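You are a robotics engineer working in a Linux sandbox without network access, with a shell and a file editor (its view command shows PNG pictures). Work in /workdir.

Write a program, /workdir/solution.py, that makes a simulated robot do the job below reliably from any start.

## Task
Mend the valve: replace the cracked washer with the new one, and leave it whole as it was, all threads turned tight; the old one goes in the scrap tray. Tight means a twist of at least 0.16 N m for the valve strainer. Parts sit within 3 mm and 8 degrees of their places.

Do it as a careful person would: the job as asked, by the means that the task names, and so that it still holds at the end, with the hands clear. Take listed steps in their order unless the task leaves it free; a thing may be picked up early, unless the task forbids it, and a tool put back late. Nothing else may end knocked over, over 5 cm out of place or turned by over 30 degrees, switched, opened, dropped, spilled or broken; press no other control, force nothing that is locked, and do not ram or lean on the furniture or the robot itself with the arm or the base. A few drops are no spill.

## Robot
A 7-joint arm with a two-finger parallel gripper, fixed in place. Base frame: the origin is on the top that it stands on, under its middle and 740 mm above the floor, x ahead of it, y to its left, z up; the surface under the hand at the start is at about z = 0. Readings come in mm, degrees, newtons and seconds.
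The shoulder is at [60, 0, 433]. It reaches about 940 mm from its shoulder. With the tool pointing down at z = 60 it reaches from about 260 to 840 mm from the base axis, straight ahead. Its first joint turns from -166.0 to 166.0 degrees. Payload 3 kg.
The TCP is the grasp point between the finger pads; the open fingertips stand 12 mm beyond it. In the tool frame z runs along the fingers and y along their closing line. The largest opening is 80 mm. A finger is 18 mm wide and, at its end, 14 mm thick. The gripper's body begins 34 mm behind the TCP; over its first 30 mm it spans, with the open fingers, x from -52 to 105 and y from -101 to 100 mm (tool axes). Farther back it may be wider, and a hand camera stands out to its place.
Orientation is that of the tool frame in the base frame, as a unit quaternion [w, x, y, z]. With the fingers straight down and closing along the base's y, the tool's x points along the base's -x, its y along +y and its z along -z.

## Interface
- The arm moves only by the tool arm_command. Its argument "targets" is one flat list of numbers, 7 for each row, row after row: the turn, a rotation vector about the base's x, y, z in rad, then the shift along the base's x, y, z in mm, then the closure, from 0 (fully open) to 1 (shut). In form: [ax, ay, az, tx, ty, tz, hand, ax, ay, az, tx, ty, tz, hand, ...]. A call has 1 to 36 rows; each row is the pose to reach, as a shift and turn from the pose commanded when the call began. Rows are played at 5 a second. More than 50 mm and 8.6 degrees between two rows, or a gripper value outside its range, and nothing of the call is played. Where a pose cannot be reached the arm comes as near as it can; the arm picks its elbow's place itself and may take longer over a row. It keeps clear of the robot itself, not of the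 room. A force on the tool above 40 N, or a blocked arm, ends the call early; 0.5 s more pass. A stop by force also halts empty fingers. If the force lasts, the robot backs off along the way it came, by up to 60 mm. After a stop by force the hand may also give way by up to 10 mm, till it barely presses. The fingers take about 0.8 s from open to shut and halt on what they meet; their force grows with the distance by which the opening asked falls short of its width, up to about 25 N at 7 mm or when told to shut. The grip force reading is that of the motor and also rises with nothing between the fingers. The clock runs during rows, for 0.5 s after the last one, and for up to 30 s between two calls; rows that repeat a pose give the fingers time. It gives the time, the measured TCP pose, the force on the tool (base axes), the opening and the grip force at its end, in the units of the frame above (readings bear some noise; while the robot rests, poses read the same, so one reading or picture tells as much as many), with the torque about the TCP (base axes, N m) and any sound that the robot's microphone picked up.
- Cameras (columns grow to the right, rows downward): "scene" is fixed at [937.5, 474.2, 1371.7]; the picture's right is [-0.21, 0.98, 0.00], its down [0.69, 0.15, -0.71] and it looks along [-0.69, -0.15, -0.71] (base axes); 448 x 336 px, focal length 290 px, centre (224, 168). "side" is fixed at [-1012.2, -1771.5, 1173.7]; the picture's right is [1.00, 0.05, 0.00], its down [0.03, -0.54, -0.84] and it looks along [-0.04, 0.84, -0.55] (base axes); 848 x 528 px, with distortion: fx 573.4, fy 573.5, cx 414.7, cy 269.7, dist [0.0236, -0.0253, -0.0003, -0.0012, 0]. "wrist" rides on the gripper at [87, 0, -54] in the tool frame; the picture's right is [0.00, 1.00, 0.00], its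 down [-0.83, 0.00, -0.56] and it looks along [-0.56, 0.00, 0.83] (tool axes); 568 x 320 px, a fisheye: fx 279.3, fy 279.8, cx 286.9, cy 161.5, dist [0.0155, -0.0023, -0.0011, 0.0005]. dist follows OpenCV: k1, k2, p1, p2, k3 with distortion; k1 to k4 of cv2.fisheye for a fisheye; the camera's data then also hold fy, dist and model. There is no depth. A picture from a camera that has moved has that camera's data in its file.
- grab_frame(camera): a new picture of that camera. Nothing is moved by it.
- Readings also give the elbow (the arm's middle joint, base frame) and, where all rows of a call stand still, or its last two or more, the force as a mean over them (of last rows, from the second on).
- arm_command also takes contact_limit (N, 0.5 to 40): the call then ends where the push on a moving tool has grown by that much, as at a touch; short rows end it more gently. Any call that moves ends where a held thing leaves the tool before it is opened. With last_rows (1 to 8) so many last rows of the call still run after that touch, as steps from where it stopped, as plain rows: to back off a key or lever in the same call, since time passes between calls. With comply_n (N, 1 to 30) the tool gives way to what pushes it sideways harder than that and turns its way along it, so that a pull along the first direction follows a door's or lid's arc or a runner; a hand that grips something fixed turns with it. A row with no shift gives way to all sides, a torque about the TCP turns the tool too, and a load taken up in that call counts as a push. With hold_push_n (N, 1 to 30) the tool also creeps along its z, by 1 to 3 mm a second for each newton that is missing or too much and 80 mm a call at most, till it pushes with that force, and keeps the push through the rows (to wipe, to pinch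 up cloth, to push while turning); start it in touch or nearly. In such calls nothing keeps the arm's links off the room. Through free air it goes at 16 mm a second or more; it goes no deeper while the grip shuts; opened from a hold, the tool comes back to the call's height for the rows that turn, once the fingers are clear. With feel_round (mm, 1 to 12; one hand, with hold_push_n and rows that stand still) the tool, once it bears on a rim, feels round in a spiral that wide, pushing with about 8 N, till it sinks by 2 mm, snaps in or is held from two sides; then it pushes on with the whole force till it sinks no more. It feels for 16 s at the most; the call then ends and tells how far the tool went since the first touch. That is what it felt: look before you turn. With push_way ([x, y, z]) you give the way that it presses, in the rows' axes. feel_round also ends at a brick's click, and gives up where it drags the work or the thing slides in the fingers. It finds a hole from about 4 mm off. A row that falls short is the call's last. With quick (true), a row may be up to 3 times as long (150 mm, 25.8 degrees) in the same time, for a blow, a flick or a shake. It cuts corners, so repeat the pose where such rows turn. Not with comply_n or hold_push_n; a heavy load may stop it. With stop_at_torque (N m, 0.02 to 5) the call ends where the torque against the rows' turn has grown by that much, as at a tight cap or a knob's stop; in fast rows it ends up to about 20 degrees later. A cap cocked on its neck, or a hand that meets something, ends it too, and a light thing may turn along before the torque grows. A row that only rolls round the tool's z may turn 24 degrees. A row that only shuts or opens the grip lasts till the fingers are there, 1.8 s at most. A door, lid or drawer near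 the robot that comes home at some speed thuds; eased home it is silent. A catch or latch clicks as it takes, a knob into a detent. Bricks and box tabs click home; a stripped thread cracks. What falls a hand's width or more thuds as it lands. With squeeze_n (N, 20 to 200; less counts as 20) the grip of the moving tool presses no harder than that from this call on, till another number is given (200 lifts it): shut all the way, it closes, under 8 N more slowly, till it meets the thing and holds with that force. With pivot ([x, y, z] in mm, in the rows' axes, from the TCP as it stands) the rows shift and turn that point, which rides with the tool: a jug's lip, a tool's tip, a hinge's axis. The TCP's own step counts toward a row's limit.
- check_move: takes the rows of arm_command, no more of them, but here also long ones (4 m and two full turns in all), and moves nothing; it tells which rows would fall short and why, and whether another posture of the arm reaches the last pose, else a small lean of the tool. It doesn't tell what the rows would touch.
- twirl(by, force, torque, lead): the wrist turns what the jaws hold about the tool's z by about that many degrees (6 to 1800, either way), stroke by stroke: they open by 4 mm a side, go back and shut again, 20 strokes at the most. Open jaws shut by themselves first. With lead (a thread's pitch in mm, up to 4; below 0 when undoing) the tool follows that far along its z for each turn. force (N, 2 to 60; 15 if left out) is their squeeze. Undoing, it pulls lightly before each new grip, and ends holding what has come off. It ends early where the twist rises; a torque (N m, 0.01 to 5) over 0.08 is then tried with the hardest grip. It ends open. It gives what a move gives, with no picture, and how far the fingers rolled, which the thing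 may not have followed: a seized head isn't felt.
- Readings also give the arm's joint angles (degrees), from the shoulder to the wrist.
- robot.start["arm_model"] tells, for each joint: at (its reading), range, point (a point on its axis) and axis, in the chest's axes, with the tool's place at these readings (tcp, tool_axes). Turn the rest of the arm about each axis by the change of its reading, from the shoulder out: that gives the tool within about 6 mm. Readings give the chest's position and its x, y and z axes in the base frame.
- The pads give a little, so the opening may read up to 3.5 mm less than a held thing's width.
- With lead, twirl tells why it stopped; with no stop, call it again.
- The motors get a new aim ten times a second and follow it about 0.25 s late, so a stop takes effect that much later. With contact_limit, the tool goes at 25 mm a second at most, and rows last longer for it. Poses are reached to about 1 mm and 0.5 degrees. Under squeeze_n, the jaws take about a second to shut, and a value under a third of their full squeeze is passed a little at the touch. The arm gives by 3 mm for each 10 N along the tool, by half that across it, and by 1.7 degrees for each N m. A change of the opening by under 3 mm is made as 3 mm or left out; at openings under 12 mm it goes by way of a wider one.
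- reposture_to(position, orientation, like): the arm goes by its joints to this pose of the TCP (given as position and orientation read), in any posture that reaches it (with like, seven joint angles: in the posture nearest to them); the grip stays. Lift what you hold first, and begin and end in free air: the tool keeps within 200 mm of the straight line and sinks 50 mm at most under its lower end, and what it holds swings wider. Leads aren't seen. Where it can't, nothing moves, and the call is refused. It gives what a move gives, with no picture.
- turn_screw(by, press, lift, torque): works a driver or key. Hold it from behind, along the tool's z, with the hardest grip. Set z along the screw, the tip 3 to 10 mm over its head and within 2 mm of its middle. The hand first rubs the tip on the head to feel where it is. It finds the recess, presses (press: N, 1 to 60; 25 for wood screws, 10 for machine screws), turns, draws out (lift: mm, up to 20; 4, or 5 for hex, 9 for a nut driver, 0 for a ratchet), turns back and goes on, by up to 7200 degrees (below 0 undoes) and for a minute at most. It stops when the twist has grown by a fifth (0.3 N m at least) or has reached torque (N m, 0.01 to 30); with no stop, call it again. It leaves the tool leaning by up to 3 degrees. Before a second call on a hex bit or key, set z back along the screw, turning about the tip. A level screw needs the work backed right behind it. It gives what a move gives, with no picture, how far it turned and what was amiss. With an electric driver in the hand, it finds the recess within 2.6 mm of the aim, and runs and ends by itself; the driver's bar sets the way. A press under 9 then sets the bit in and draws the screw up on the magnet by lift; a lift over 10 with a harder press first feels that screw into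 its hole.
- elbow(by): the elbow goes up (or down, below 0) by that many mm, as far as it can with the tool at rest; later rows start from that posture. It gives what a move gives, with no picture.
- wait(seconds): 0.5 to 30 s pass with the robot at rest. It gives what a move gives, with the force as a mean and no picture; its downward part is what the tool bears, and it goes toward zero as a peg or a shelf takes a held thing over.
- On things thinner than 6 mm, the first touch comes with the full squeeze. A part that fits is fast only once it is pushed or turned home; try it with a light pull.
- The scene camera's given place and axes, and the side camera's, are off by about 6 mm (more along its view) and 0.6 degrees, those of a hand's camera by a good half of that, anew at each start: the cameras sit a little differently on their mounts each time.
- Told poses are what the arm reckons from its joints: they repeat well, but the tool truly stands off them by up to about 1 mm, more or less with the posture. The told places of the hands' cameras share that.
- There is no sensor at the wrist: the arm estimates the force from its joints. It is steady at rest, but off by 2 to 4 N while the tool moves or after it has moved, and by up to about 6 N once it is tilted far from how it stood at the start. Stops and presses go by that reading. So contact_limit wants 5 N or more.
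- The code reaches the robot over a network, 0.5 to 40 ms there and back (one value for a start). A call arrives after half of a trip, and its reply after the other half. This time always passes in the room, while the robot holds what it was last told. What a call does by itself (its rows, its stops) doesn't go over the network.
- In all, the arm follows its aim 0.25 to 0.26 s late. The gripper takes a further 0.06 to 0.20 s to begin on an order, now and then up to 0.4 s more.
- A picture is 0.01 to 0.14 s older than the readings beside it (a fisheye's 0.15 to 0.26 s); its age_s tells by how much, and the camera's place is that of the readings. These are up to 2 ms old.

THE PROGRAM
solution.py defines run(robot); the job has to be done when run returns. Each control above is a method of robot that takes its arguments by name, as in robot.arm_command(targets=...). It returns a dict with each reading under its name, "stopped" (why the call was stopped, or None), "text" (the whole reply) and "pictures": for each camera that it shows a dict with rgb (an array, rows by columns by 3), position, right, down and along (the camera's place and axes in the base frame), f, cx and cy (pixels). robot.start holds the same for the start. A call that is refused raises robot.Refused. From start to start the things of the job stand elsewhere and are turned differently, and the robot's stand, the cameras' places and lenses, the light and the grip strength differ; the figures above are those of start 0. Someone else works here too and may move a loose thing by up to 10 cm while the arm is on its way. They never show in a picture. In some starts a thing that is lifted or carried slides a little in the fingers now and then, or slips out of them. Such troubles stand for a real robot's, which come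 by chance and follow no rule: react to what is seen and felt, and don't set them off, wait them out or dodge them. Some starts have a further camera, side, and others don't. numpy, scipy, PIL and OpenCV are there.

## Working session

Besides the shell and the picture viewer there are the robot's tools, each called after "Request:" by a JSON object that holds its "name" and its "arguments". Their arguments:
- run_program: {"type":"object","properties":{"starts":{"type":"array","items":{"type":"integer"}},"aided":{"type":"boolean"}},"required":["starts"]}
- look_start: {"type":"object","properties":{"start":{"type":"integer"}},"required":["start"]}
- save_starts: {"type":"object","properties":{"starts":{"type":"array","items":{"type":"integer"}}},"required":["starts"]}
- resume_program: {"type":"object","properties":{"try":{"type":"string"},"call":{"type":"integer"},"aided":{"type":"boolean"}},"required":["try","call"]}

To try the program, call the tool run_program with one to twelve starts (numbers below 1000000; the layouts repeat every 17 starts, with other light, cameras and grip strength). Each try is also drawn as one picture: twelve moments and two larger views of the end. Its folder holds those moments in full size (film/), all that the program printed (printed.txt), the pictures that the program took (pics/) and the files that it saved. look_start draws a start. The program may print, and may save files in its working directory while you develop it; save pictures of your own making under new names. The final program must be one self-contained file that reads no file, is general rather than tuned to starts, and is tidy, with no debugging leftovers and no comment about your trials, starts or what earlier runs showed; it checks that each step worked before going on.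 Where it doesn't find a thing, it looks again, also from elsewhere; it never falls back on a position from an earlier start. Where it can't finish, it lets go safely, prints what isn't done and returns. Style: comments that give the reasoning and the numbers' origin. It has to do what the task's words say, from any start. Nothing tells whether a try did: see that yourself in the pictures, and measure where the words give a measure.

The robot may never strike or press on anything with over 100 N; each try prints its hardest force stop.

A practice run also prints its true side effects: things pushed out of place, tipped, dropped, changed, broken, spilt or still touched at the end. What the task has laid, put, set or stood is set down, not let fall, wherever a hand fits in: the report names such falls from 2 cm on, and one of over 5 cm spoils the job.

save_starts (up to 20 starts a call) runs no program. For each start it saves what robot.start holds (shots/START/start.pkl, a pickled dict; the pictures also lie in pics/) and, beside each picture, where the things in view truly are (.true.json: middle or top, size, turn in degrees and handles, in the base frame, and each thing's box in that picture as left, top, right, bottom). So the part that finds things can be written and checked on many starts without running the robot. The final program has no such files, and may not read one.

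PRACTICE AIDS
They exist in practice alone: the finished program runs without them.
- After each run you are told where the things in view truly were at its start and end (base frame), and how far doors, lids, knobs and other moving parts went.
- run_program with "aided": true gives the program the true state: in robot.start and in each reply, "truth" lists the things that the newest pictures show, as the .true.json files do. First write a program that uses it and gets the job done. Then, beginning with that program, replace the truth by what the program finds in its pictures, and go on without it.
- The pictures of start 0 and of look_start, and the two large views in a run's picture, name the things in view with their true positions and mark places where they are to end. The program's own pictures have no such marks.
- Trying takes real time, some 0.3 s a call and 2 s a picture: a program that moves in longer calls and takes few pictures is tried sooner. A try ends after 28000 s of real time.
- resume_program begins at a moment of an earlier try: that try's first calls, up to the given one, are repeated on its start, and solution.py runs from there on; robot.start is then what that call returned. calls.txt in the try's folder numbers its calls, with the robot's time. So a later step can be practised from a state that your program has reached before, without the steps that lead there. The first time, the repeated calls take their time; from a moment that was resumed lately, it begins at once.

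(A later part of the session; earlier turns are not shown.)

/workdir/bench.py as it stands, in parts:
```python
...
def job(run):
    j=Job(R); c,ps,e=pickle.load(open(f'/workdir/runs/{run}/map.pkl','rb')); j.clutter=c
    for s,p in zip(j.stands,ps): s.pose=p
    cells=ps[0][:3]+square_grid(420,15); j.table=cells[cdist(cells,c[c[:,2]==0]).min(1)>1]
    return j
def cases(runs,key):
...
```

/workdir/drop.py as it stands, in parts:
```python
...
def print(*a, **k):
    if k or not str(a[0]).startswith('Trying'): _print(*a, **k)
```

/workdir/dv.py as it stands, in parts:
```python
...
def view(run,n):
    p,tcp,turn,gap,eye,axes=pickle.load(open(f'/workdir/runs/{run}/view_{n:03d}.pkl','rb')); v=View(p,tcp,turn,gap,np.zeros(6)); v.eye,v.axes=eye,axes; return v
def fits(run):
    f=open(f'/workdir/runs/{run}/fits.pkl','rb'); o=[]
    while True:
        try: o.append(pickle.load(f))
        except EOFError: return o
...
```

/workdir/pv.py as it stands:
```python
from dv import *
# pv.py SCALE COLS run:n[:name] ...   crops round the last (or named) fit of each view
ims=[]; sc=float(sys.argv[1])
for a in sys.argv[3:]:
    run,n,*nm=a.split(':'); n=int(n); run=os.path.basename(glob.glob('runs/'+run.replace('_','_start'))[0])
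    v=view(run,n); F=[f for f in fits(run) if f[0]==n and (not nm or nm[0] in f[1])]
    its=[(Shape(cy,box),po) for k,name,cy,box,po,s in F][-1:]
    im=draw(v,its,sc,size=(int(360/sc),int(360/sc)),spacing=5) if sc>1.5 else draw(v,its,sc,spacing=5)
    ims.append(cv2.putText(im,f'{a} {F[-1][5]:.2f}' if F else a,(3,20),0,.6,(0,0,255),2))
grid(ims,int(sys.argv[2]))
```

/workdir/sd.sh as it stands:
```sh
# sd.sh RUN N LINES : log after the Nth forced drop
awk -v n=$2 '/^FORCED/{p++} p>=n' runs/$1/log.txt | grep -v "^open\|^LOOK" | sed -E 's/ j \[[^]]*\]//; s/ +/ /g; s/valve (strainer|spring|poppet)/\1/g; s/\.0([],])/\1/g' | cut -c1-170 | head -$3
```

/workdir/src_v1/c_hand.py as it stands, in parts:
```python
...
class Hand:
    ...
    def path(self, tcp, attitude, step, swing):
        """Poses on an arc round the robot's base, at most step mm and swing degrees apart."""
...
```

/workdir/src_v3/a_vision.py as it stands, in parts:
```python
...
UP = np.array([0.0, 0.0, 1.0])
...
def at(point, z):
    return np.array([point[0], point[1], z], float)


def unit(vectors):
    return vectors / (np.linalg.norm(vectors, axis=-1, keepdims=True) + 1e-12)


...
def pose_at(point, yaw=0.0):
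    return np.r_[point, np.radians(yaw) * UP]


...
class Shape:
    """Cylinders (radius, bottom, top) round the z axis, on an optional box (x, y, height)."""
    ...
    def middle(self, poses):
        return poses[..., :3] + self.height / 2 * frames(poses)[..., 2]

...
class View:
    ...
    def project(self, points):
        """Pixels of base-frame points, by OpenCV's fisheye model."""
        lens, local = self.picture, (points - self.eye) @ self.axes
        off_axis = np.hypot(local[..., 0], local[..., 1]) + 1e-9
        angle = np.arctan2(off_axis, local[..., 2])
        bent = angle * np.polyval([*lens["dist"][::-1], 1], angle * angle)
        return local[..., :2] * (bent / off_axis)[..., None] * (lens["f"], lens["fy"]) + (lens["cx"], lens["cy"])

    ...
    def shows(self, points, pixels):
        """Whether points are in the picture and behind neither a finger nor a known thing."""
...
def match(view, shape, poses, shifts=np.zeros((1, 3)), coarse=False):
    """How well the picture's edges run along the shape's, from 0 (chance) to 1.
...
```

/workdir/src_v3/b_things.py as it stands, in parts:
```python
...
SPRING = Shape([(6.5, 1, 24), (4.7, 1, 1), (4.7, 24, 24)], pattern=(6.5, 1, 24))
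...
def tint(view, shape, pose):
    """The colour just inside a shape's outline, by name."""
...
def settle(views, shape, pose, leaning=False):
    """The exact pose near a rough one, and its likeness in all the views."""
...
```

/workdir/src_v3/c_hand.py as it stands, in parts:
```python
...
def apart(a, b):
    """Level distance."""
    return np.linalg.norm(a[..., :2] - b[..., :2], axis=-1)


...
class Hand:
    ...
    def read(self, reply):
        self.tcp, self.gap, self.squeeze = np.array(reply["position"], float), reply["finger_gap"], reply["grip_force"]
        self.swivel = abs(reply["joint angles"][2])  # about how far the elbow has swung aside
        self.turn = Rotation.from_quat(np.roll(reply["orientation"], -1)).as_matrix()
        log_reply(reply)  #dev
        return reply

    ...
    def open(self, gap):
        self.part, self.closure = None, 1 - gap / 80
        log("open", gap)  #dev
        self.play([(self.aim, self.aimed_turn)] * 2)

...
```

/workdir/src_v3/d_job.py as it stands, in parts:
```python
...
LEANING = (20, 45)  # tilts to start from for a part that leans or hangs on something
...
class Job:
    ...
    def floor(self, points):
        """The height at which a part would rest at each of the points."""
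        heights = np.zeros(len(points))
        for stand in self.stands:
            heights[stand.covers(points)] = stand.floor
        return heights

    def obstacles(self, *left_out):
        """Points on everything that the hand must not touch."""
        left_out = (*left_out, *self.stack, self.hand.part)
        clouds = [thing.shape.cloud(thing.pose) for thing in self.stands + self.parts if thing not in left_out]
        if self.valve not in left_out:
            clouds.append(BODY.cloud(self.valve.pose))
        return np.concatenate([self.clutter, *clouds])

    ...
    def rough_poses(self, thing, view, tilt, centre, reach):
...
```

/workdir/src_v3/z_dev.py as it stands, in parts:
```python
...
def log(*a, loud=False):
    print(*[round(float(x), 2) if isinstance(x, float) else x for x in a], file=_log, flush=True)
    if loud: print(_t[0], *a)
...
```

View /workdir/v/m.png

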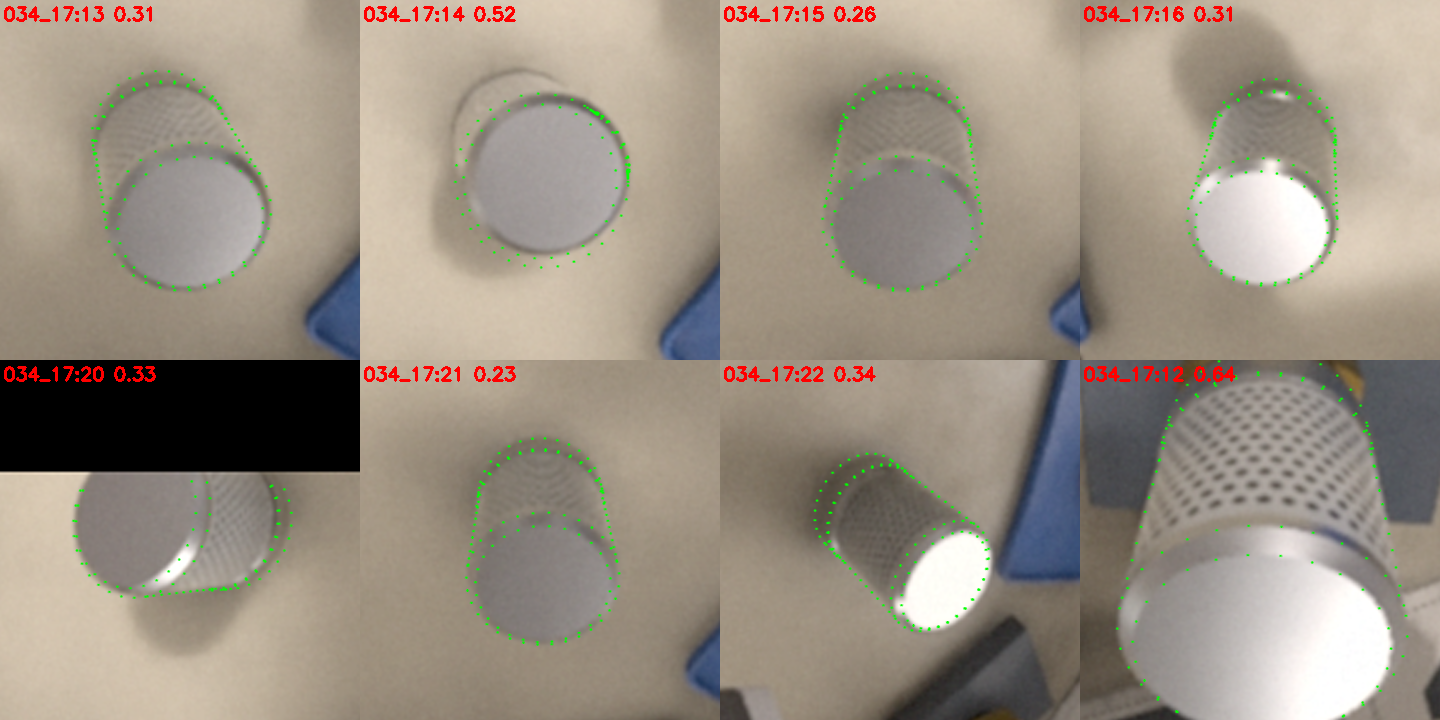

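```bash
cd /workdir && cat > t29.py <<'E'
from bench import *
def one(a):
    run,n=a; j=job(run); v=view(run,n); rng=np.random.default_rng(n); out=[]
    j.new_washer.pose=pose_at(at(j.dish.pose,4))
    obs=j.obstacles(); c=j.table[(cdist(j.table[:,:2],obs[:,:2]).min(1)>55)&(j.floor(j.table)==0)]
    c=c[v.shows(c,v.project(c))]
    if not len(c): return []
    c=c[np.argsort(np.linalg.norm(c-v.eye,axis=1))[:20]].mean(0)
    for th in (j.strainer,j.spring,j.old_washer):
        best=(0,None)
        for tl in th.tilts+LEANING[:1]:
            for pose in j.rough_poses(th,v,tl,c,60):
                s,pose=settle([v],th.shape,pose,tl in LEANING); m=th.shape.middle(pose)
                if apart(obs,m).min()>th.shape.size/2+15 and j.floor(m[None])[0]==0 and tint(v,th.shape,pose)=='grey' and s>best[0]: best=(s,pose)
        out.append((th.name,round(float(best[0]),2),run,n,best[1]))
    return out
runs=[os.path.basename(r) for r in sorted(glob.glob('/workdir/runs/*')) if os.path.basename(r)>='015' and os.path.exists(r+'/map.pkl') and os.path.exists(r+'/view_011.pkl')]
runs=list({r[4:]:r for r in runs}.values())
with mp.Pool(2) as P: o=sum(P.map(one,[(r,n) for r in runs for n in (8,9,10,11)]),[])
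pickle.dump(o,open('v/bare.pkl','wb'))
for k in ('strainer','spring','cracked washer'):
    a=sorted([x for x in o if x[0]==k],key=lambda x:-x[1]); print(k,len(a),np.percentile([x[1] for x in a],[50,75,90,100]),[x[1:4] for x in a[:5]])
E
time python t29.py; cat > t30.py <<'E'
import glob,re,numpy as np,sys
R={}
for d in sorted(sum((glob.glob(f'runs/{p}*') for p in sys.argv[1:]),[])):
    try: L=open(d+'/log.txt').read().split('\n')
    except: continue
    for l in L:
        m=re.match(r'FIT (\d+) ([a-z ]+) (-?[\d.]+) \[(.*?)\] tilt ([\d.]+) .* OK',l)
        if m and int(m[1])>11: R.setdefault((m[2],'high' if float(m[4].split()[2])>50 else 'low', 'up' if float(m[5])<5 else 'tilted'),[]).append((float(m[3]),d[5:8]+'_'+d[14:]+':'+m[1]))
for k,v in sorted(R.items()): print(k,len(v),'median',np.median([x[0] for x in v]).round(2),*[f'{a} {b}' for a,b in sorted(v)[:4]])
E
python t30.py 019 020 028 034
```

```text
strainer 76 [0.   0.   0.   0.05] [(0.05, '034_start17', 10), (0.02, '016_start9', 11), (0.01, '019_start10', 8), (0.01, '033_start11', 11), (0.01, '034_start17', 11)]
spring 76 [0.   0.01 0.03 0.13] [(0.13, '016_start8', 10), (0.12, '015_start2', 9), (0.1, '034_start19', 9), (0.07, '019_start10', 8), (0.06, '028_start16', 10)]
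cracked washer 76 [0.   0.01 0.04 0.18] [(0.18, '015_start3', 11), (0.16, '034_start15', 9), (0.11, '016_start8', 10), (0.08, '019_start12', 8), (0.06, '034_start6', 11)]
('cracked washer', 'high', 'up') 18 median 0.59 0.46 034_15:26 0.56 028_16:22 0.57 034_18:22 0.58 019_13:25
('cracked washer', 'low', 'tilted') 3 median 0.69 0.65 034_15:30 0.69 034_15:28 0.69 034_15:29
('cracked washer', 'low', 'up') 15 median 0.81 0.73 034_19:34 0.74 019_10:38 0.74 034_19:31 0.75 034_18:27
('dish', 'low', 'up') 25 median 0.89 0.7 034_15:35 0.73 019_10:41 0.73 019_10:58 0.86 034_6:27
('new washer', 'high', 'up') 18 median 0.68 0.51 034_15:37 0.52 020_16:32 0.52 020_16:38 0.53 034_15:40
('new washer', 'low', 'up') 31 median 0.9 0.76 034_6:28 0.82 034_6:29 0.83 019_12:30 0.87 019_13:32
('poppet', 'high', 'up') 29 median 0.58 0.46 034_6:34 0.47 034_6:18 0.5 034_19:54 0.5 034_19:58
('poppet', 'low', 'tilted') 2 median 0.76 0.75 034_19:25 0.76 019_13:41
('poppet', 'low', 'up') 50 median 0.74 0.68 034_18:34 0.68 034_19:26 0.68 034_19:27 0.68 034_19:48
('scrap tray', 'low', 'up') 35 median 0.93 0.51 034_14:41 0.56 019_10:38 0.6 020_15:28 0.62 019_10:36
('spring', 'high', 'up') 23 median 0.55 0.44 034_19:82 0.5 034_6:15 0.51 034_6:37 0.51 034_6:39
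('spring', 'low', 'tilted') 38 median 0.5 0.36 020_14:55 0.37 034_14:43 0.39 020_14:68 0.39 034_14:46
('spring', 'low', 'up') 39 median 0.52 0.38 034_14:40 0.41 020_14:57 0.41 020_14:59 0.42 034_19:21
('strainer', 'high', 'tilted') 9 median 0.41 0.35 034_19:100 0.38 034_17:32 0.39 020_15:25 0.4 020_6:25
('strainer', 'high', 'up') 24 median 0.64 0.53 034_19:12 0.56 019_12:14 0.58 034_18:47 0.59 019_10:24
('strainer', 'low', 'tilted') 28 median 0.4 0.34 019_10:56 0.35 034_17:28 0.35 034_19:16 0.36 020_15:14
('strainer', 'low', 'up') 26 median 0.44 0.34 019_10:63 0.35 019_10:62 0.35 019_12:16 0.35 019_12:47
('valve', 'low', 'up') 284 median 0.67 0.48 034_18:42 0.49 019_12:38 0.49 020_14:54 0.49 020_14:63
real	2m37.016s
user	4m46.676s
sys	0m3.132s
```

```bash
cd /workdir && for r in 034_start6 034_start15 034_start18 028_start14 028_start16 019_start12 019_start13; do echo "# $r"; grep -E "^FIT.* no$" runs/$r/log.txt | sed -E 's/ +/ /g' | cut -c1-80 | head -12; done; python pv.py 3 4 034_15:26 034_6:34 034_6:18 034_19:54 034_15:37 034_19:82 034_18:42:valve 034_14:41
```

```text
# 034_start6
FIT 5 scrap tray 0.57 [379.95 -46.63 -0.04] tilt 0.0 ['blue'] mid [380. -46.6 12
FIT 26 new washer 0.49 [ 489.28 -179.91 87.95] tilt 20.53 ['brass'] mid [ 487.8 
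# 034_start15
FIT 20 poppet 0.19 [356.37 276.45 35.06] tilt 127.02 ['brass'] mid [362.5 275. 3
FIT 27 cracked washer 0.39 [561.41 169.41 4.01] tilt 0.06 ['grey'] mid [561.4 16
FIT 38 valve 0.44 [421.94 252.67 0.35] tilt 0.0 ['red'] mid [421.9 252.7 62.6] n
# 034_start18
FIT 23 valve 0.48 [435.11 -85.8 0.11] tilt 0.0 ['grey'] mid [435.1 -85.8 62.4] n
FIT 24 valve 0.48 [435.35 -85.49 0.05] tilt 0.0 ['grey'] mid [435.3 -85.5 62.3] 
FIT 39 spring 0.32 [429.07 -63.67 19.98] tilt 20.0 ['brass'] mid [427. -67.2 31.
# 028_start14
FIT 5 scrap tray 0.64 [ 128.09 -172.52 0.01] tilt 0.0 ['red'] mid [ 128.1 -172.5
# 028_start16
# 019_start12
FIT 13 valve 0.19 [212.89 464.53 0.72] tilt 0.0 ['grey'] mid [212.9 464.5 63. ] 
FIT 14 valve 0.23 [208.87 479.51 0.31] tilt 0.0 ['grey'] mid [208.9 479.5 62.6] 
FIT 29 new washer 0.48 [207.51 481.72 69.6 ] tilt 14.67 ['brass'] mid [207.4 480
FIT 37 poppet 0.13 [ 64.08 558.19 16.35] tilt 126.99 ['grey'] mid [ 57.7 558.4 1
# 019_start13
FIT 16 spring 0.29 [584.09 235.99 3. ] tilt 0.0 ['grey'] mid [584.1 236. 15. ] n
FIT 19 valve 0.4 [468.35 286.09 2.06] tilt 0.0 ['grey'] mid [468.4 286.1 64.3] n
FIT 30 new washer 0.39 [465.1 278.01 69.87] tilt 14.74 ['brass'] mid [465.2 276.
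FIT 31 dish 0.17 [378.09 289.8 0.51] tilt 0.0 ['grey'] mid [378.1 289.8 5.5] no
FIT 33 valve 0.36 [465.8 271.95 1.44] tilt 0.0 ['grey'] mid [465.8 272. 63.7] no
FIT 40 poppet 0.21 [405.55 263.29 34.6 ] tilt 179.97 ['grey'] mid [405.5 263.3 2
```

View /workdir/v/m.png

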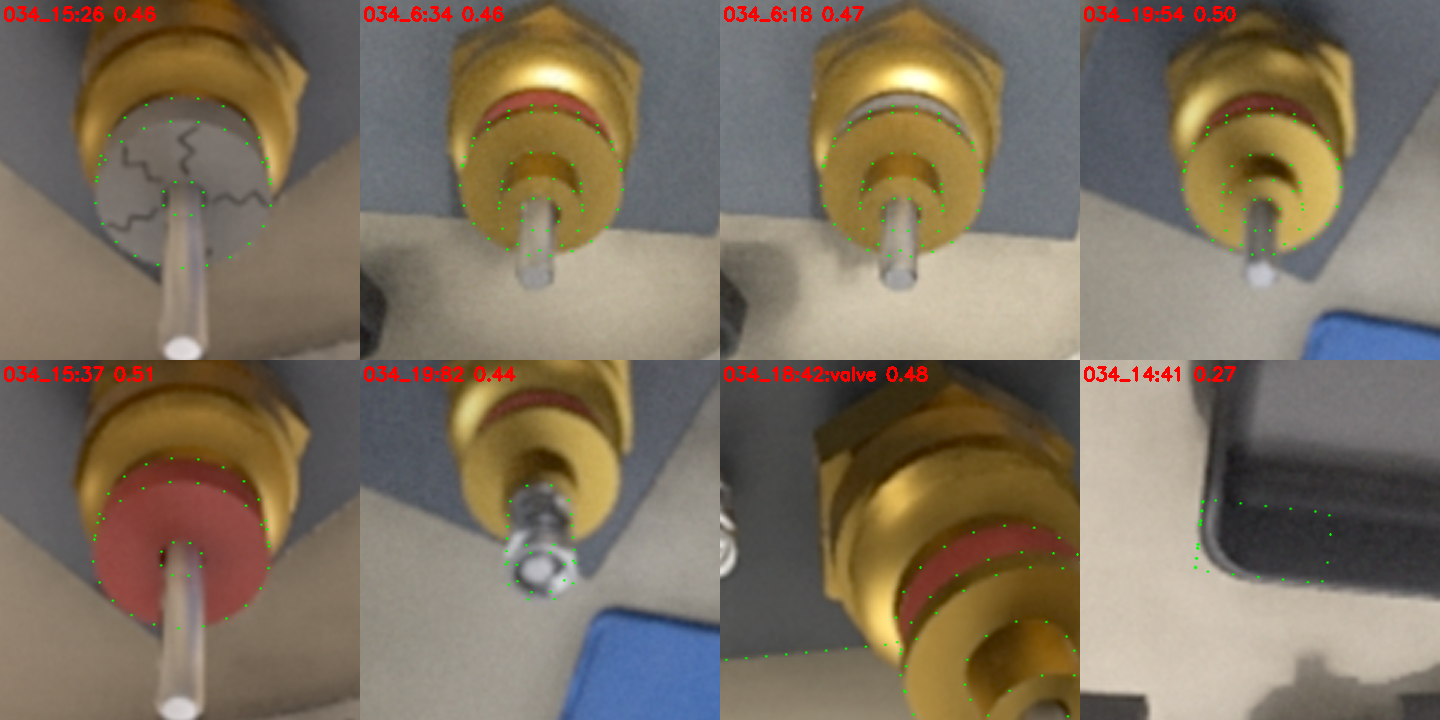

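```bash
cd /workdir && cat > t31.py <<'E'
from bench import *
runs=[os.path.basename(r) for r in sorted(glob.glob('/workdir/runs/*')) if os.path.basename(r)>='015' and os.path.exists(r+'/map.pkl') and os.path.exists(r+'/view_020.pkl')]
R={}
for run in runs:
    j=job(run); nxt={'cracked washer':j.poppet,'new washer':j.poppet,'poppet':j.spring,'spring':j.strainer}; seat={p.name:p.seat for p in j.parts}
    for n,name,cy,box,pose,sc in fits(run):
        if name in nxt and sc>.45 and abs(pose[2]-seat[name])<1.5:
            th=nxt[name]; v=view(run,n); p0=pose_at(at(pose,th.seat)); s,p=settle([v],th.shape,p0)
            R.setdefault(name+' / '+th.name,[]).append((round(float(s),2),tint(v,th.shape,p),round(float(apart(p,p0)),1)))
for k,v in R.items(): print(k,len(v),sorted(v)[::-1][:7])
E
python t31.py
```

```text
spring / strainer 20 [(0.18, 'brass', 4.2), (0.15, 'grey', 3.2), (0.15, 'grey', 2.4), (0.14, 'grey', 3.9), (0.14, 'grey', 2.5), (0.12, 'grey', 3.5), (0.12, 'brass', 4.1)]
poppet / spring 31 [(0.15, 'grey', 3.1), (0.15, 'grey', 2.6), (0.14, 'grey', 3.4), (0.14, 'grey', 2.8), (0.13, 'grey', 3.0), (0.13, 'grey', 3.0), (0.13, 'grey', 2.7)]
cracked washer / poppet 21 [(0.25, 'grey', 3.4), (0.25, 'grey', 3.1), (0.24, 'grey', 2.8), (0.23, 'grey', 2.5), (0.22, 'grey', 3.6), (0.2, 'grey', 3.2), (0.2, 'grey', 1.9)]
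new washer / poppet 23 [(0.38, 'red', 3.2), (0.31, 'red', 3.6), (0.29, 'red', 3.4), (0.29, 'red', 3.3), (0.29, 'red', 1.9), (0.27, 'red', 3.2), (0.25, 'red', 3.4)]
```

```bash
cd /workdir && awk '/===== spring fit/{p++} p>=1' runs/034_start6/log.txt | grep -v "^open\|^LOOK\|^move" | sed -E 's/ j \[[^]]*\]//; s/ +/ /g; s/\.0([],])/\1/g; s/^TRUTH.*(valve spring[^;]*).*/TRUTH \1/; s/"stopped in row.*/S/' | cut -c1-110 | head -52
```

```text
===== spring fit
plan 0.0 0.0 [ 501.11 -360.52 68. ] [30 0 0] 29.2 0
 t 382.7 p [501.3, -361.2, 199.7] F [1.6, -0.3, -0.8] Tz 0.03 gap 29.2 0.1 
 t 384.0 p [500.9, -360.6, 68.1] F [0.3, -0.4, 0.8] Tz -0.01 gap 29.2 0.1 
 t 385.0 p [500.8, -360.3, 68] F [0.5, -0.6, 0.5] Tz 0.0 gap 29.2 0.0 
TRUTH valve spring [500, -361, 13] 0
FIT 35 spring 0.54 [ 501.81 -360.33 -1.02] tilt 0.3 ['grey'] mid [ 501.8 -360.3 11. ] OK
plan 0.0 0.0 [ 501.87 -360.25 16.98] [30 0 0] 23.5 0
 t 388.1 p [500.8, -360.3, 68] F [0.4, -0.4, 0.6] Tz -0.01 gap 23.5 0.1 
 t 388.8 p [502.2, -360.2, 47.6] F [0.6, -0.5, -0.1] Tz -0.06 gap 23.5 0.0 
 t 390.9 p [501.7, -359.6, 17.3] F [0.5, -1.7, 0.4] Tz 0.14 gap 23.5 0.1 
 t 392.1 p [501.7, -359.6, 17.4] F [0.5, -1.6, 0.6] Tz 0.13 gap 13.3 22.5 
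 t 393.4 p [501.9, -360.1, 36.6] F [1.5, -0.7, -0.5] Tz -0.09 gap 13.3 22.9 
plan 0.0 0.0 [ 498.98 -179.1 160. ] [30 0 0] 13.3 0
 t 394.8 p [501.5, -360, 160.5] F [1.7, -0.6, -0.4] Tz -0.01 gap 13.3 23.6 
 t 396.5 p [499.1, -178.5, 160] F [2, -0.5, 0.1] Tz 0.02 gap 13.3 22.6 
 t 397.5 p [499.1, -179, 159.8] F [1.7, -0.7, -0.4] Tz 0.02 gap 13.3 22.9 
TRUTH valve spring [498, -179, 155] 1
FIT 36 valve 0.69 [ 498.87 -179.1 0.51] tilt 0.0 ['grey'] mid [ 498.9 -179.1 62.8] OK
plan 0.0 0.0 [ 498.6 -179.14 119.54] [30. -0.5 0. ] 25.3 0
 t 398.9 p [497.8, -179.3, 153.7] F [0.4, -0.1, 0.4] Tz 0.07 gap 13.3 23.0 
 t 401.6 p [498.6, -179.5, 137.7] F [-0.5, -0.6, 0.1] Tz 0.05 gap 13.3 22.9 
 t 403.3 p [498.7, -179.4, 119.9] F [1.4, 0.7, -0.8] Tz 0.01 gap 13.3 22.9 
 t 404.4 p [498.7, -179.4, 119.8] F [1.6, 0.6, -0.9] Tz 0.01 gap 25.2 0.0 
 t 406.1 p [498, -178.9, 199.6] F [1, -0.6, -2.5] Tz 0.01 gap 25.2 0.1 
===== spring fit
plan 0.0 0.0 [ 498.87 -179.1 200. ] [30 0 0] 25.2 0
 t 406.9 p [499.3, -179, 199.4] F [0.9, -0.7, -0.8] Tz 0.07 gap 25.2 0.0 
 t 407.9 p [499.1, -179.1, 199.4] F [0.8, -0.6, -0.8] Tz 0.09 gap 25.2 0.0 
TRUTH valve spring [497, -180, 113] 0
FIT 37 valve 0.7 [ 498.79 -179.06 0.27] tilt 0.0 ['grey'] mid [ 498.8 -179.1 62.6] OK
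FIT 37 spring 0.51 [ 496.78 -179.79 102.88] tilt 0.12 ['grey'] mid [ 496.8 -179.8 114.9] OK
plan 0.0 0.0 [ 496.81 -179.76 120.88] [30 0 0] 23.5 0
 t 410.7 p [499.1, -179.1, 199.4] F [0.9, -0.6, -0.8] Tz 0.08 gap 25.2 0.2 
 t 411.6 p [496.3, -179.3, 150.6] F [0, -0.1, -0.1] Tz 0.02 gap 25.2 0.1 
 t 413.7 p [496.7, -179.8, 120.8] F [1.8, -0.6, 1.1] Tz 0.03 gap 25.2 0.1 
 t 415.0 p [496.8, -179.8, 121] F [1.5, -0.8, 1.5] Tz 0.03 gap 12.6 23.1 
 t 417.1 p [496.6, -180.3, 158] F [-0.2, 0.8, -0.5] Tz 0.07 gap 12.6 22.9 
plan 0.0 0.0 [ 498.79 -179.06 160. ] [30 0 0] 12.6 0
 t 417.9 p [498.5, -179.6, 160] F [-0.7, 0.6, 0.7] Tz -0.02 gap 12.6 22.5 
 t 418.9 p [498.7, -179.2, 160.2] F [-0.5, 0.7, 0.1] Tz 0.01 gap 12.6 22.9 
TRUTH valve spring [500, -179, 153] 0
FIT 38 valve 0.7 [ 499.18 -179.08 0.52] tilt 0.0 ['grey'] mid [ 499.2 -179.1 62.8] OK
plan 0.0 0.0 [ 499.16 -179.08 119.24] [30. -0.19 0. ] 24.6 0
 t 420.2 p [499.3, -178.9, 153.8] F [-0.2, 0.4, -0.2] Tz 0.01 gap 12.6 23.0 
 t 422.9 p [498.8, -179.5, 137.6] F [0.2, -1.7, 0] Tz -0.01 gap 12.6 22.9 
 t 424.9 p [498.9, -179.6, 121.2] F [0.1, -1.3, 0.8] Tz 0.0 gap 12.6 22.8 [S
 t 425.6 p [498.9, -179.6, 121.2] F [-1.8, -0.7, 6] Tz 0.01 gap 12.6 23.3 
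 t 427.1 p [498.8, -179.5, 121.1] F [0.4, -1, 0.5] Tz 0.0 gap 25.5 0.1 
 t 428.9 p [499, -179, 199.6] F [0.8, -0.5, -1.7] Tz 0.0 gap 25.5 0.0 
===== spring fit
plan 0.0 0.0 [ 499.18 -179.08 200. ] [30 0 0] 25.5 0
```

```bash
cd /workdir && cat > t32.py <<'E'
from bench import *
runs=[os.path.basename(r) for r in sorted(glob.glob('/workdir/runs/*')) if os.path.basename(r)>='015' and os.path.exists(r+'/map.pkl') and 'TRUTH' in open(r+'/log.txt').read()]
cs=[c for c in cases(runs,'spring') if c[4] in (0,1,179,180)]
C=[]
for run,n,key,p,tilt in cs:
    v=view(run,n)
    if np.linalg.norm(v.eye-p)<180 and apart(v.tcp,p)<45: C.append((run,n,v,p))
print(len(C))
def test(tag,S):
    E={0:[],1:[]}
    for run,n,v,p in C:
        hi=p[2]>100; z=100.6 if hi else 0
        if abs(p[2]-z-12.5)>1.6: continue
        s,q=settle([v],S,pose_at(at(p,z)+np.r_[np.random.default_rng(n).uniform(-1,1,2),0])); f=unit(at(p-v.eye,0)); d=S.middle(q)-p
        E[int(hi)].append((d@f,d@np.cross(UP,f),q[2]-z,s))
    for k in E: a=np.array(E[k]); print(tag,k,len(a),'mean',a.mean(0),'sd',a.std(0),'max',abs(a[:,0]).max().round(2),'min score',a[:,3].min().round(2))
test('now',SPRING)
for r,b,t,ri in ((6.5,1,25,4.7),(6.8,.8,24.5,5),(7,0,25,5),(7,1,24,5),(6.8,1,25,5),(6.5,0,25,4.7)):
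    test(str((r,b,t,ri)),Shape([(r,b,t),(ri,b,b),(ri,t,t)],pattern=(r,b,t)))
E
python t32.py; python pv.py 6 4 034_6:35 034_6:37 034_15:18 034_18:17
```

```text
52
now 0 44 mean [-0.26 -0.08 -0.    0.52] sd [0.62 0.61 0.01 0.05] max 2.61 min score 0.42
now 1 2 mean [1.17 0.75 0.01 0.29] sd [1.29 0.58 0.01 0.29] max 2.45 min score 0.0
(6.5, 1, 25, 4.7) 0 44 mean [-0.85 -0.03 -0.01  0.51] sd [0.48 0.61 0.01 0.05] max 1.92 min score 0.42
(6.5, 1, 25, 4.7) 1 2 mean [0.59 0.71 0.   0.29] sd [0.78 0.64 0.   0.29] max 1.37 min score 0.0
(6.8, 0.8, 24.5, 5) 0 44 mean [-0.48 -0.02 -0.01  0.49] sd [0.55 0.59 0.01 0.05] max 1.93 min score 0.39
(6.8, 0.8, 24.5, 5) 1 2 mean [ 1.38  0.55 -0.    0.28] sd [0.68 0.62 0.01 0.28] max 2.06 min score 0.0
(7, 0, 25, 5) 0 44 mean [-0.36 -0.03 -0.    0.43] sd [0.92 0.7  0.01 0.05] max 2.2 min score 0.35
(7, 0, 25, 5) 1 2 mean [ 1.37  0.56 -0.01  0.26] sd [0.59 0.72 0.01 0.26] max 1.96 min score 0.0
(7, 1, 24, 5) 0 44 mean [-0.19 -0.04 -0.01  0.48] sd [0.59 0.57 0.01 0.05] max 1.87 min score 0.37
(7, 1, 24, 5) 1 2 mean [-1.47  0.57  0.    0.27] sd [1.28 0.51 0.   0.27] max 2.75 min score 0.0
(6.8, 1, 25, 5) 0 44 mean [-0.75 -0.07 -0.01  0.48] sd [0.5  0.57 0.01 0.05] max 1.93 min score 0.38
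(6.8, 1, 25, 5) 1 2 mean [ 0.92  0.67 -0.    0.28] sd [0.47 0.73 0.01 0.28] max 1.39 min score 0.0
(6.5, 0, 25, 4.7) 0 44 mean [-0.65 -0.01 -0.    0.49] sd [0.62 0.58 0.01 0.05] max 1.93 min score 0.41
(6.5, 0, 25, 4.7) 1 2 mean [0.96 0.69 0.   0.29] sd [0.54 0.6  0.   0.29] max 1.5 min score 0.0
```

View /workdir/v/m.png

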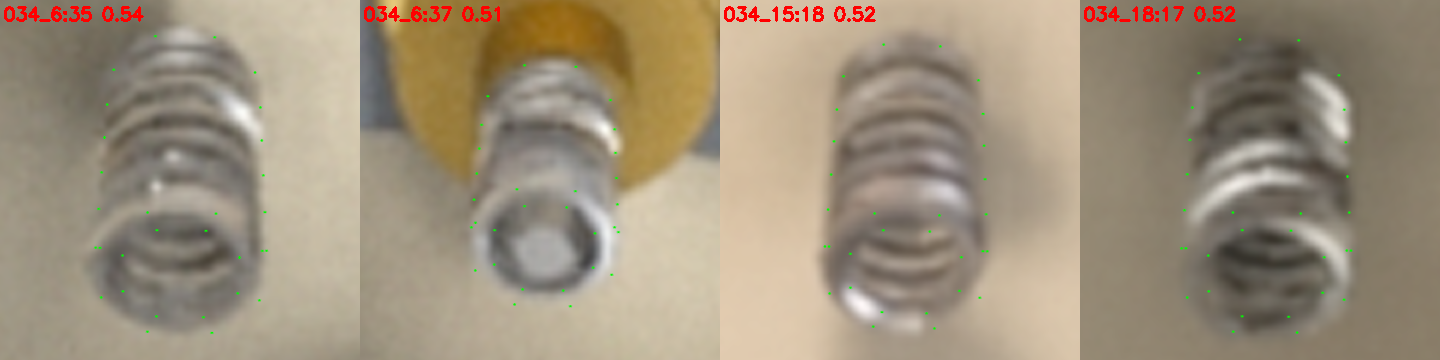

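```bash
cd /workdir && cat > sx.sh <<'E'
# sx.sh RUN PATTERN BEFORE AFTER NAME
grep -v "^open\|^LOOK\|^move" runs/$1/log.txt | grep -m1 -B$3 -A$4 "$2" | sed -E "s/ +/ /g; s/\.0([],])/\1/g; s/^TRUTH.*($5[^;]*).*/TRUTH \1/; s/stopped in row [0-9]*: the force on the tool changed.*/S/; s/ Tz [-0-9.]*//; s/, approached as far as the arm can//" | cut -c1-${6:-150}
E
sh sx.sh 034_start19 "spring is stuck" 9 16 "valve spring" 210; echo; sh sx.sh 034_start14 "^plan 10.4" 34 14 "valve spring" 120
```

```text
 t 856.4 p [-12.9, 487.2, 63.6] F [-0.8, 0.1, 0.3] gap 23.7 0.0 j [114 38 -10 131 30 12 -2] 
 t 857.8 p [-13, 487.4, 199.9] F [-0.3, 0.1, 0.1] gap 23.7 0.1 j [126 17 -26 138 16 27 9] 
 t 860.3 p [-21.6, 487.5, 200.5] F [-0.6, -0.3, -0.1] gap 23.7 0.1 j [144 22 -41 137 9 30 98] 
 t 862.2 p [-21.4, 487.6, 44.9] F [0.1, -0.6, 0.4] gap 23.7 0.0 j [118 42 -14 130 1 13 106] 
 t 864.4 p [-21.3, 487.4, 15.3] F [0.8, 0.7, 0.1] gap 23.7 0.1 j [118 47 -14 127 6 10 103] 
 t 865.7 p [-21.3, 487.4, 15.3] F [0.7, 0.6, 0.1] gap 12.2 22.8 j [118 47 -14 127 6 10 103] 
 t 866.9 p [-21.5, 487.2, 24.3] F [0.6, -0.1, 1.3] gap 12.2 22.6 j [119 46 -14 128 6 11 103] ["stopped in row 4: the arm was blocked (arm near the robot's body); the commanded pose is now the measured one"]
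 t 867.6 p [-21.4, 487.3, 24.3] F [0.8, 0, 0.3] gap 12.2 22.5 j [119 46 -14 128 6 11 103] ["stopped in row 2: the arm was blocked (arm near the robot's body); the commanded pose is now the measured one"]
 t 868.9 p [-21.5, 487.3, 24.3] F [0.8, -0.1, 0.3] gap 24.4 0.0 j [119 46 -14 128 6 11 103] 
MISHAP the spring is stuck
 t 869.5 p [-21.5, 487.3, 24.3] F [0.8, -0.1, 0.4] gap 24.4 0.1 j [119 46 -14 128 6 11 103] ["stopped in row 1: the arm was blocked (arm near the robot's body); the commanded pose is now the measured one"]
===== spring fit
plan 0.0 0.0 [-13.59 487.19 69. ] [30 0 0] 24.4 0
 t 870.2 p [-21.5, 487.3, 24.3] F [0.8, 0, 0.4] gap 24.4 0.1 j [119 46 -14 128 6 11 103] ["stopped in row 1: the arm was blocked (arm near the robot's body); the commanded pose is now the measured one"]
MISHAP the arm was stopped on its way
 t 870.8 p [-21.5, 487.3, 24.3] F [0.7, 0, 0.4] gap 24.4 0.0 j [119 46 -14 128 6 11 103] ["stopped in row 1: the arm was blocked (arm near the robot's body); the commanded pose is now the measured one"]
===== spring fit
plan 0.0 0.0 [-13.59 487.19 69. ] [30 0 0] 24.4 0
 t 871.5 p [-21.5, 487.3, 24.3] F [0.8, 0, 0.4] gap 24.4 0.0 j [119 46 -14 128 6 11 103] ["stopped in row 1: the arm was blocked (arm near the robot's body); the commanded pose is now the measured one"]
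MISHAP the arm was stopped on its way
 t 872.1 p [-21.5, 487.3, 24.3] F [0.8, 0, 0.4] gap 24.4 0.0 j [119 46 -14 128 6 11 103] ["stopped in row 1: the arm was blocked (arm near the robot's body); the commanded pose is now the measured one"]
===== spring fit
plan 0.0 0.0 [-13.59 487.19 69. ] [30 0 0] 24.4 0
 t 874.0 p [-21.5, 487.1, 200.2] F [0, 0.4, 0] gap 24.4 0.0 j [126 18 -24 137 -5 30 108] 
 t 877.9 p [-13.6, 487.2, 200.2] F [-0.3, 0.3, -0.2] gap 24.4 0.0 j [ 90 15 8 139 -4 26 -27] 
 t 879.2 p [-13.5, 487.4, 68.5] F [0.5, -0.9, 1.2] gap 24.4 0.0 j [ 95 36 3 133 -7 11 -24] 

FIT 38 spring 0.2 [432.56 83.36 6.5 ] tilt 90.0 ['grey'] mid [439.1 73.3 6.5] no
plan 4.0 4.0 [421.83 53.97 200. ] [30 10 0] 80.0 0
 t 449.2 p [421.6, 53.7, 200.4] F [0.6, 0.3, -0.1] gap 30.0 0.0 j [ 61 3 -50 157 -4 30 -24] 
 t 450.2 p [422, 53.7, 200.4] F [0.8, 0.2, 0] gap 30.0 0.0 j [ 60 3 -50 157 -4 30 -25] 
TRUTH new washer [453, 168, 81] 0; valve poppet [454, 168, 93] 0; valve strainer [573, 19, 37] 0; cracked washer [619, 2
FIT 39 valve 0.68 [454.59 168.33 0.11] tilt 0.0 ['grey'] mid [454.6 168.3 62.4] OK
FIT 39 spring 0.33 [579.21 170.81 10.5 ] tilt 90.0 ['grey'] mid [585.2 160.4 10.5] no
plan 4.0 4.0 [421.83 53.97 200. ] [170 10 0] 80.0 0
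 t 469.5 p [421.6, 54.4, 200.1] F [3.3, -2.1, -0.2] gap 30.0 0.2 j [ 48 1 -43 168 -16 2 -157] 
 t 470.5 p [421.7, 54.3, 199.9] F [3.4, -1.9, 0.2] gap 30.0 0.0 j [ 48 1 -43 168 -16 2 -157] 
TRUTH valve spring [658, -610, -734] 90
FIT 40 valve 0.57 [454.13 168.04 -0.3 ] tilt 0.0 ['brass'] mid [454.1 168. 61.9] OK
FIT 40 spring 0.38 [559.91 244.41 3. ] tilt 0.0 ['grey'] mid [559.9 244.4 15. ] OK
plan 3.0 3.0 [559.91 244.41 72. ] [180 0 0] 30.0 1
 t 488.3 p [560.1, 245.1, 200.3] F [0.3, -1.1, -0.1] gap 30.0 0.0 j [ 44 24 -17 125 13 32 -189] 
 t 489.6 p [559.9, 244.4, 71.8] F [0.7, -1.8, 0.7] gap 30.0 0.1 j [ 38 42 -10 120 19 20 -194] 
 t 490.6 p [560, 244.5, 71.8] F [0.7, -1.2, 0.9] gap 30.0 0.3 j [ 38 42 -10 120 19 20 -194] 
TRUTH new washer [453, 168, 81] 0; valve strainer [573, 19, 37] 0; cracked washer [619, 217, 9] 0
FIT 41 scrap tray 0.51 [634.05 226.29 2.13] tilt 0.0 ['dark'] mid [634.1 226.3 14.6] OK
FIT 41 spring 0.27 [543.88 252.21 6.5 ] tilt 90.0 ['grey'] mid [547.6 240.8 6.5] no
plan 4.0 4.0 [621.83 53.97 200. ] [30 10 0] 80.0 0
 t 494.1 p [559.4, 244, 199.8] F [1.9, -2.1, -1.3] gap 30.0 0.1 j [ 41 24 -14 126 11 32 -187] 
 t 499.0 p [621.7, 53.7, 200.4] F [4.2, 0, 0.3] gap 30.0 0.0 j [ 56 41 -52 115 34 52 -51] 
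 t 500.0 p [621.8, 54.1, 200.3] F [4.3, -0.3, -0.3] gap 30.0 0.1 j [ 56 41 -52 115 34 52 -51] 
TRUTH new washer [453, 168, 81] 0; valve poppet [454, 168, 93] 0; valve strainer [573, 19, 37] 0; cracked washer [619, 2
FIT 42 valve 0.66 [454.96 167.18 1.39] tilt 0.0 ['brass'] mid [455. 167.2 63.6] OK
FIT 42 spring 0.32 [581.57 177.04 6.5 ] tilt 89.99 ['grey'] mid [587. 166.3 6.5] no
plan 4.0 4.0 [521.83 227.17 200. ] [30 10 0] 80.0 0
 t 514.3 p [521.6, 227.4, 199.4] F [2.6, -1.5, -0.3] gap 30.0 0.1 j [ 79 32 -51 127 29 45 -48] 
 t 515.4 p [521.9, 227.2, 199.9] F [1.9, -1.9, -0.9] gap 30.0 0.0 j [ 79 32 -51 127 29 45 -48] 
TRUTH new washer [453, 168, 81] 0; valve poppet [454, 168, 93] 0; valve strainer [573, 19, 37] 0; cracked washer [619, 2
FIT 43 valve 0.56 [453.81 167.88 0.86] tilt 0.0 ['grey'] mid [453.8 167.9 63.1] OK
FIT 43 spring 0.5 [439.38 168.54 17.7 ] tilt 0.0 ['brass'] mid [439.4 168.5 29.7] no
FIT 43 spring 0.37 [448.46 168.9 17.62] tilt 31.61 ['grey'] mid [442.2 168.9 27.8] OK
plan 10.45 10.45 [442.17 168.86 129.84] [20 0 0] 30.0 0
 t 532.6 p [442.2, 169.1, 199.9] F [2.1, -1.7, 0.5] gap 30.0 0.1 j [ 90 15 -60 151 33 25 -44] 
 t 533.8 p [443.1, 168.7, 129.9] F [0.7, -1.7, 0.6] gap 30.0 0.0 j [ 71 28 -37 146 56 20 -61] 
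 t 534.8 p [442.6, 168.8, 130.1] F [1.2, -1.1, 0.1] gap 30.0 0.1 j [ 71 28 -37 146 56 20 -60] 
TRUTH new washer [453, 168, 81] 0; valve poppet [454, 168, 93] 0; valve strainer [573, 19, 37] 0; cracked washer [619, 2
FIT 44 valve 0.65 [453.9 168.28 -0. ] tilt 0.0 ['grey'] mid [453.9 168.3 62.2] OK
FIT 44 spring 0.24 [470.23 190.13 22.59] tilt 45.0 ['red'] mid [462.9 194.4 31.1] no
plan 4.0 4.0 [321.83 227.17 200. ] [30 10 0] 80.0 0
 t 537.7 p [442.3, 168.9, 200.2] F [1.1, -1.8, -0.6] gap 30.0 0.1 j [ 90 15 -60 151 33 24 -44] 
 t 539.3 p [321.7, 226.9, 199.8] F [1.5, -0.2, 0.7] gap 30.0 0.0 j [137 6 -92 160 2 29 -29] 
 t 540.3 p [321.7, 226.9, 199.6] F [1.6, -0.1, 0.9] gap 30.0 0.1 j [136 6 -92 160 2 29 -29] 
TRUTH new washer [453, 168, 81] 0; valve poppet [454, 168, 93] 0; valve strainer [573, 19, 37] 0; cracked washer [619, 2
FIT 45 valve 0.64 [454.09 167.35 -0.84] tilt 0.0 ['brass'] mid [454.1 167.3 61.4] OK
FIT 45 spring 0.34 [168.87 431.34 6.5 ] tilt 90.0 ['brass'] mid [170.7 443.2 6.5] no
plan 4.0 4.0 [344.59 94.9 200. ] [30 10 0] 80.0 0
```

```bash
cd /workdir && sh sx.sh 034_start14 "^plan 26.1" 3 20 "valve spring" 150; echo; grep "MISS\|TRUTH\|^plan\|=====" runs/034_start19/log.txt | grep -m1 -B8 -A26 MISS | sed -E "s/ +/ /g; s/\.0([],])/\1/g; s/^TRUTH.*(valve spring[^;]*).*/TRUTH \1/" | cut -c1-80
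```

```text
 t 419.3 p [393.7, 7.7, 64.4] F [1.1, -0.5, 0.5] gap 33.9 0.0 j [ 32 33 -14 148 94 8 -55] 
TRUTH valve spring [394, 8, 6] 90
FIT 37 spring 0.56 [404.68 1.46 6.46] tilt 90.39 ['grey', 'grey'] mid [394.7 8.1 6.4] OK
plan 26.13 26.13 [402.3 2.66 15.67] [140 -20 0] 25.18 0
 t 423.8 p [393.7, 7.7, 64.3] F [1, -0.7, 0.4] gap 24.9 0.1 j [ 32 34 -14 148 94 8 -55] 
 t 424.9 p [393.5, 8.2, 160.3] F [1, 0.5, 1.3] gap 24.9 0.1 j [ 53 10 -41 164 41 10 -10] 
 t 429.7 p [402.8, 2.3, 160.2] F [1.3, -0.1, 0.5] gap 24.9 0.0 j [ 14 10 -15 154 26 36 -166] 
 t 431.0 p [402.7, 2.2, 45.8] F [-1.4, -0.9, -0.5] gap 24.9 0.1 j [ 8 33 -5 145 44 23 -182] 
 t 433.1 p [402.1, 2.1, 15.9] F [1.1, -2, 1.7] gap 24.9 0.1 j [ 5 39 -2 142 47 20 -184] 
 t 434.3 p [402.6, 2.3, 16] F [1.1, -2.2, 0.5] gap 12.0 45.0 j [ 5 39 -2 142 47 20 -184] 
 t 435.8 p [402.9, 2.4, 36] F [0.4, -1.2, -0.1] gap 12.0 45.3 j [ 7 35 -4 144 46 22 -183] 
plan 0.0 0.0 [453.93 168.23 166.2 ] [30 0 0] 12.0 0
 t 437.4 p [401.8, 2.3, 166.3] F [2.4, -0.7, 1.8] gap 12.0 45.3 j [ 14 9 -15 154 25 36 -165] 
 t 438.6 p [425.4, 46, 166.4] F [2.6, -0.5, -0.9] gap 0.0 35.1 j [ 18 9 -11 156 39 25 -143] ['heard: thud', 'stopped in row 4: the held thing left the
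MISHAP the spring isn't in the fingers
 t 439.9 p [425.4, 46.1, 166.4] F [2.2, -0.3, -0.3] gap 30.0 0.0 j [ 18 9 -11 156 39 25 -143] ['heard: thud']
 t 440.6 p [425.2, 46.3, 176.9] F [1, 0.7, 0.6] gap 30.0 0.0 j [ 19 7 -12 156 36 26 -140] 
===== spring fit
plan 0.0 0.0 [421.83 53.97 69. ] [30 0 0] 30.0 0
 t 443.3 p [421.8, 54.4, 176.8] F [0.3, -0.8, 0] gap 30.0 0.0 j [ 39 6 -27 162 12 13 -38] 
 t 444.6 p [421.9, 54.3, 69.4] F [1, -1.9, 0.6] gap 30.0 0.0 j [ 12 30 5 153 38 -4 -60] 
 t 445.6 p [421.9, 54.3, 69.2] F [1, -1.4, 0.4] gap 30.0 0.1 j [ 12 30 5 153 38 -4 -60] 
TRUTH new washer [453, 168, 81] 0; valve strainer [573, 19, 37] 0; cracked washer [619, 217, 9] 0
FIT 38 spring 0.2 [432.56 83.36 6.5 ] tilt 90.0 ['grey'] mid [439.1 73.3 6.5] no

plan 0.0 0.0 [-13.59 487.19 69. ] [30 0 0] 24.4 0
TRUTH valve spring [-15, 488, 6] 90
plan 1.0 1.0 [-15.1 487.19 63.5 ] [-20 0 0] 24.4 0
TRUTH valve spring [-15, 488, 6] 90
plan 26.89 26.89 [-22.05 487. 14.78] [-100 -10 0] 24.18 1
plan 0.0 0.0 [240.73 483.33 163.51] [30 0 0] 12.2 0
TRUTH valve spring [240, 489, 152] 104
plan 0.12 0.12 [239.8 491.32 120.04] [30. 80. 0.] 24.2 0
MISS spring
plan 0.0 0.0 [241.13 483.31 163.51] [30 0 0] 12.2 0
TRUTH valve spring [241, 489, 153] 104
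plan 0.12 0.12 [239.69 491.55 119.81] [30. 80. 0.] 24.2 0
MISS spring
plan 0.0 0.0 [241.03 483.54 163.51] [30 0 0] 12.2 0
TRUTH valve spring [240, 489, 152] 104
plan 0.12 0.12 [239.55 491.37 119.85] [30. 80. 0.] 24.2 0
===== spring fit
plan 0.0 0.0 [240.88 483.36 200. ] [30 0 0] 25.3 0
TRUTH valve spring [241, 483, 113] 180
plan 0.0 0.0 [241.46 480.81 121.27] [30 0 0] 23.5 0
plan 0.0 0.0 [240.83 482.87 160. ] [30 0 0] 12.4 0
TRUTH valve spring [241, 485, 152] 180
plan 0.0 0.0 [240.89 483.49 118.44] [30. 0.17 0. ] 24.4 0
MISS spring
plan 0.0 0.0 [240.91 483.39 160. ] [30 0 0] 12.4 0
TRUTH valve spring [240, 486, 152] 180
plan 0.0 0.0 [240.94 483.47 118.71] [30. 0.17 0. ] 24.4 0
MISS spring
plan 0.0 0.0 [240.96 483.37 160. ] [30 0 0] 12.4 0
TRUTH valve spring [241, 485, 152] 180
plan 0.0 0.0 [240.8 483.53 118.57] [30. 0.17 0. ] 24.4 0
MISS spring
plan 0.0 0.0 [240.82 483.43 160. ] [30 0 0] 12.4 0
TRUTH valve spring [241, 485, 152] 179
plan 0.0 0.0 [240.81 483.67 118.45] [30. 0.17 0. ] 24.4 0
```

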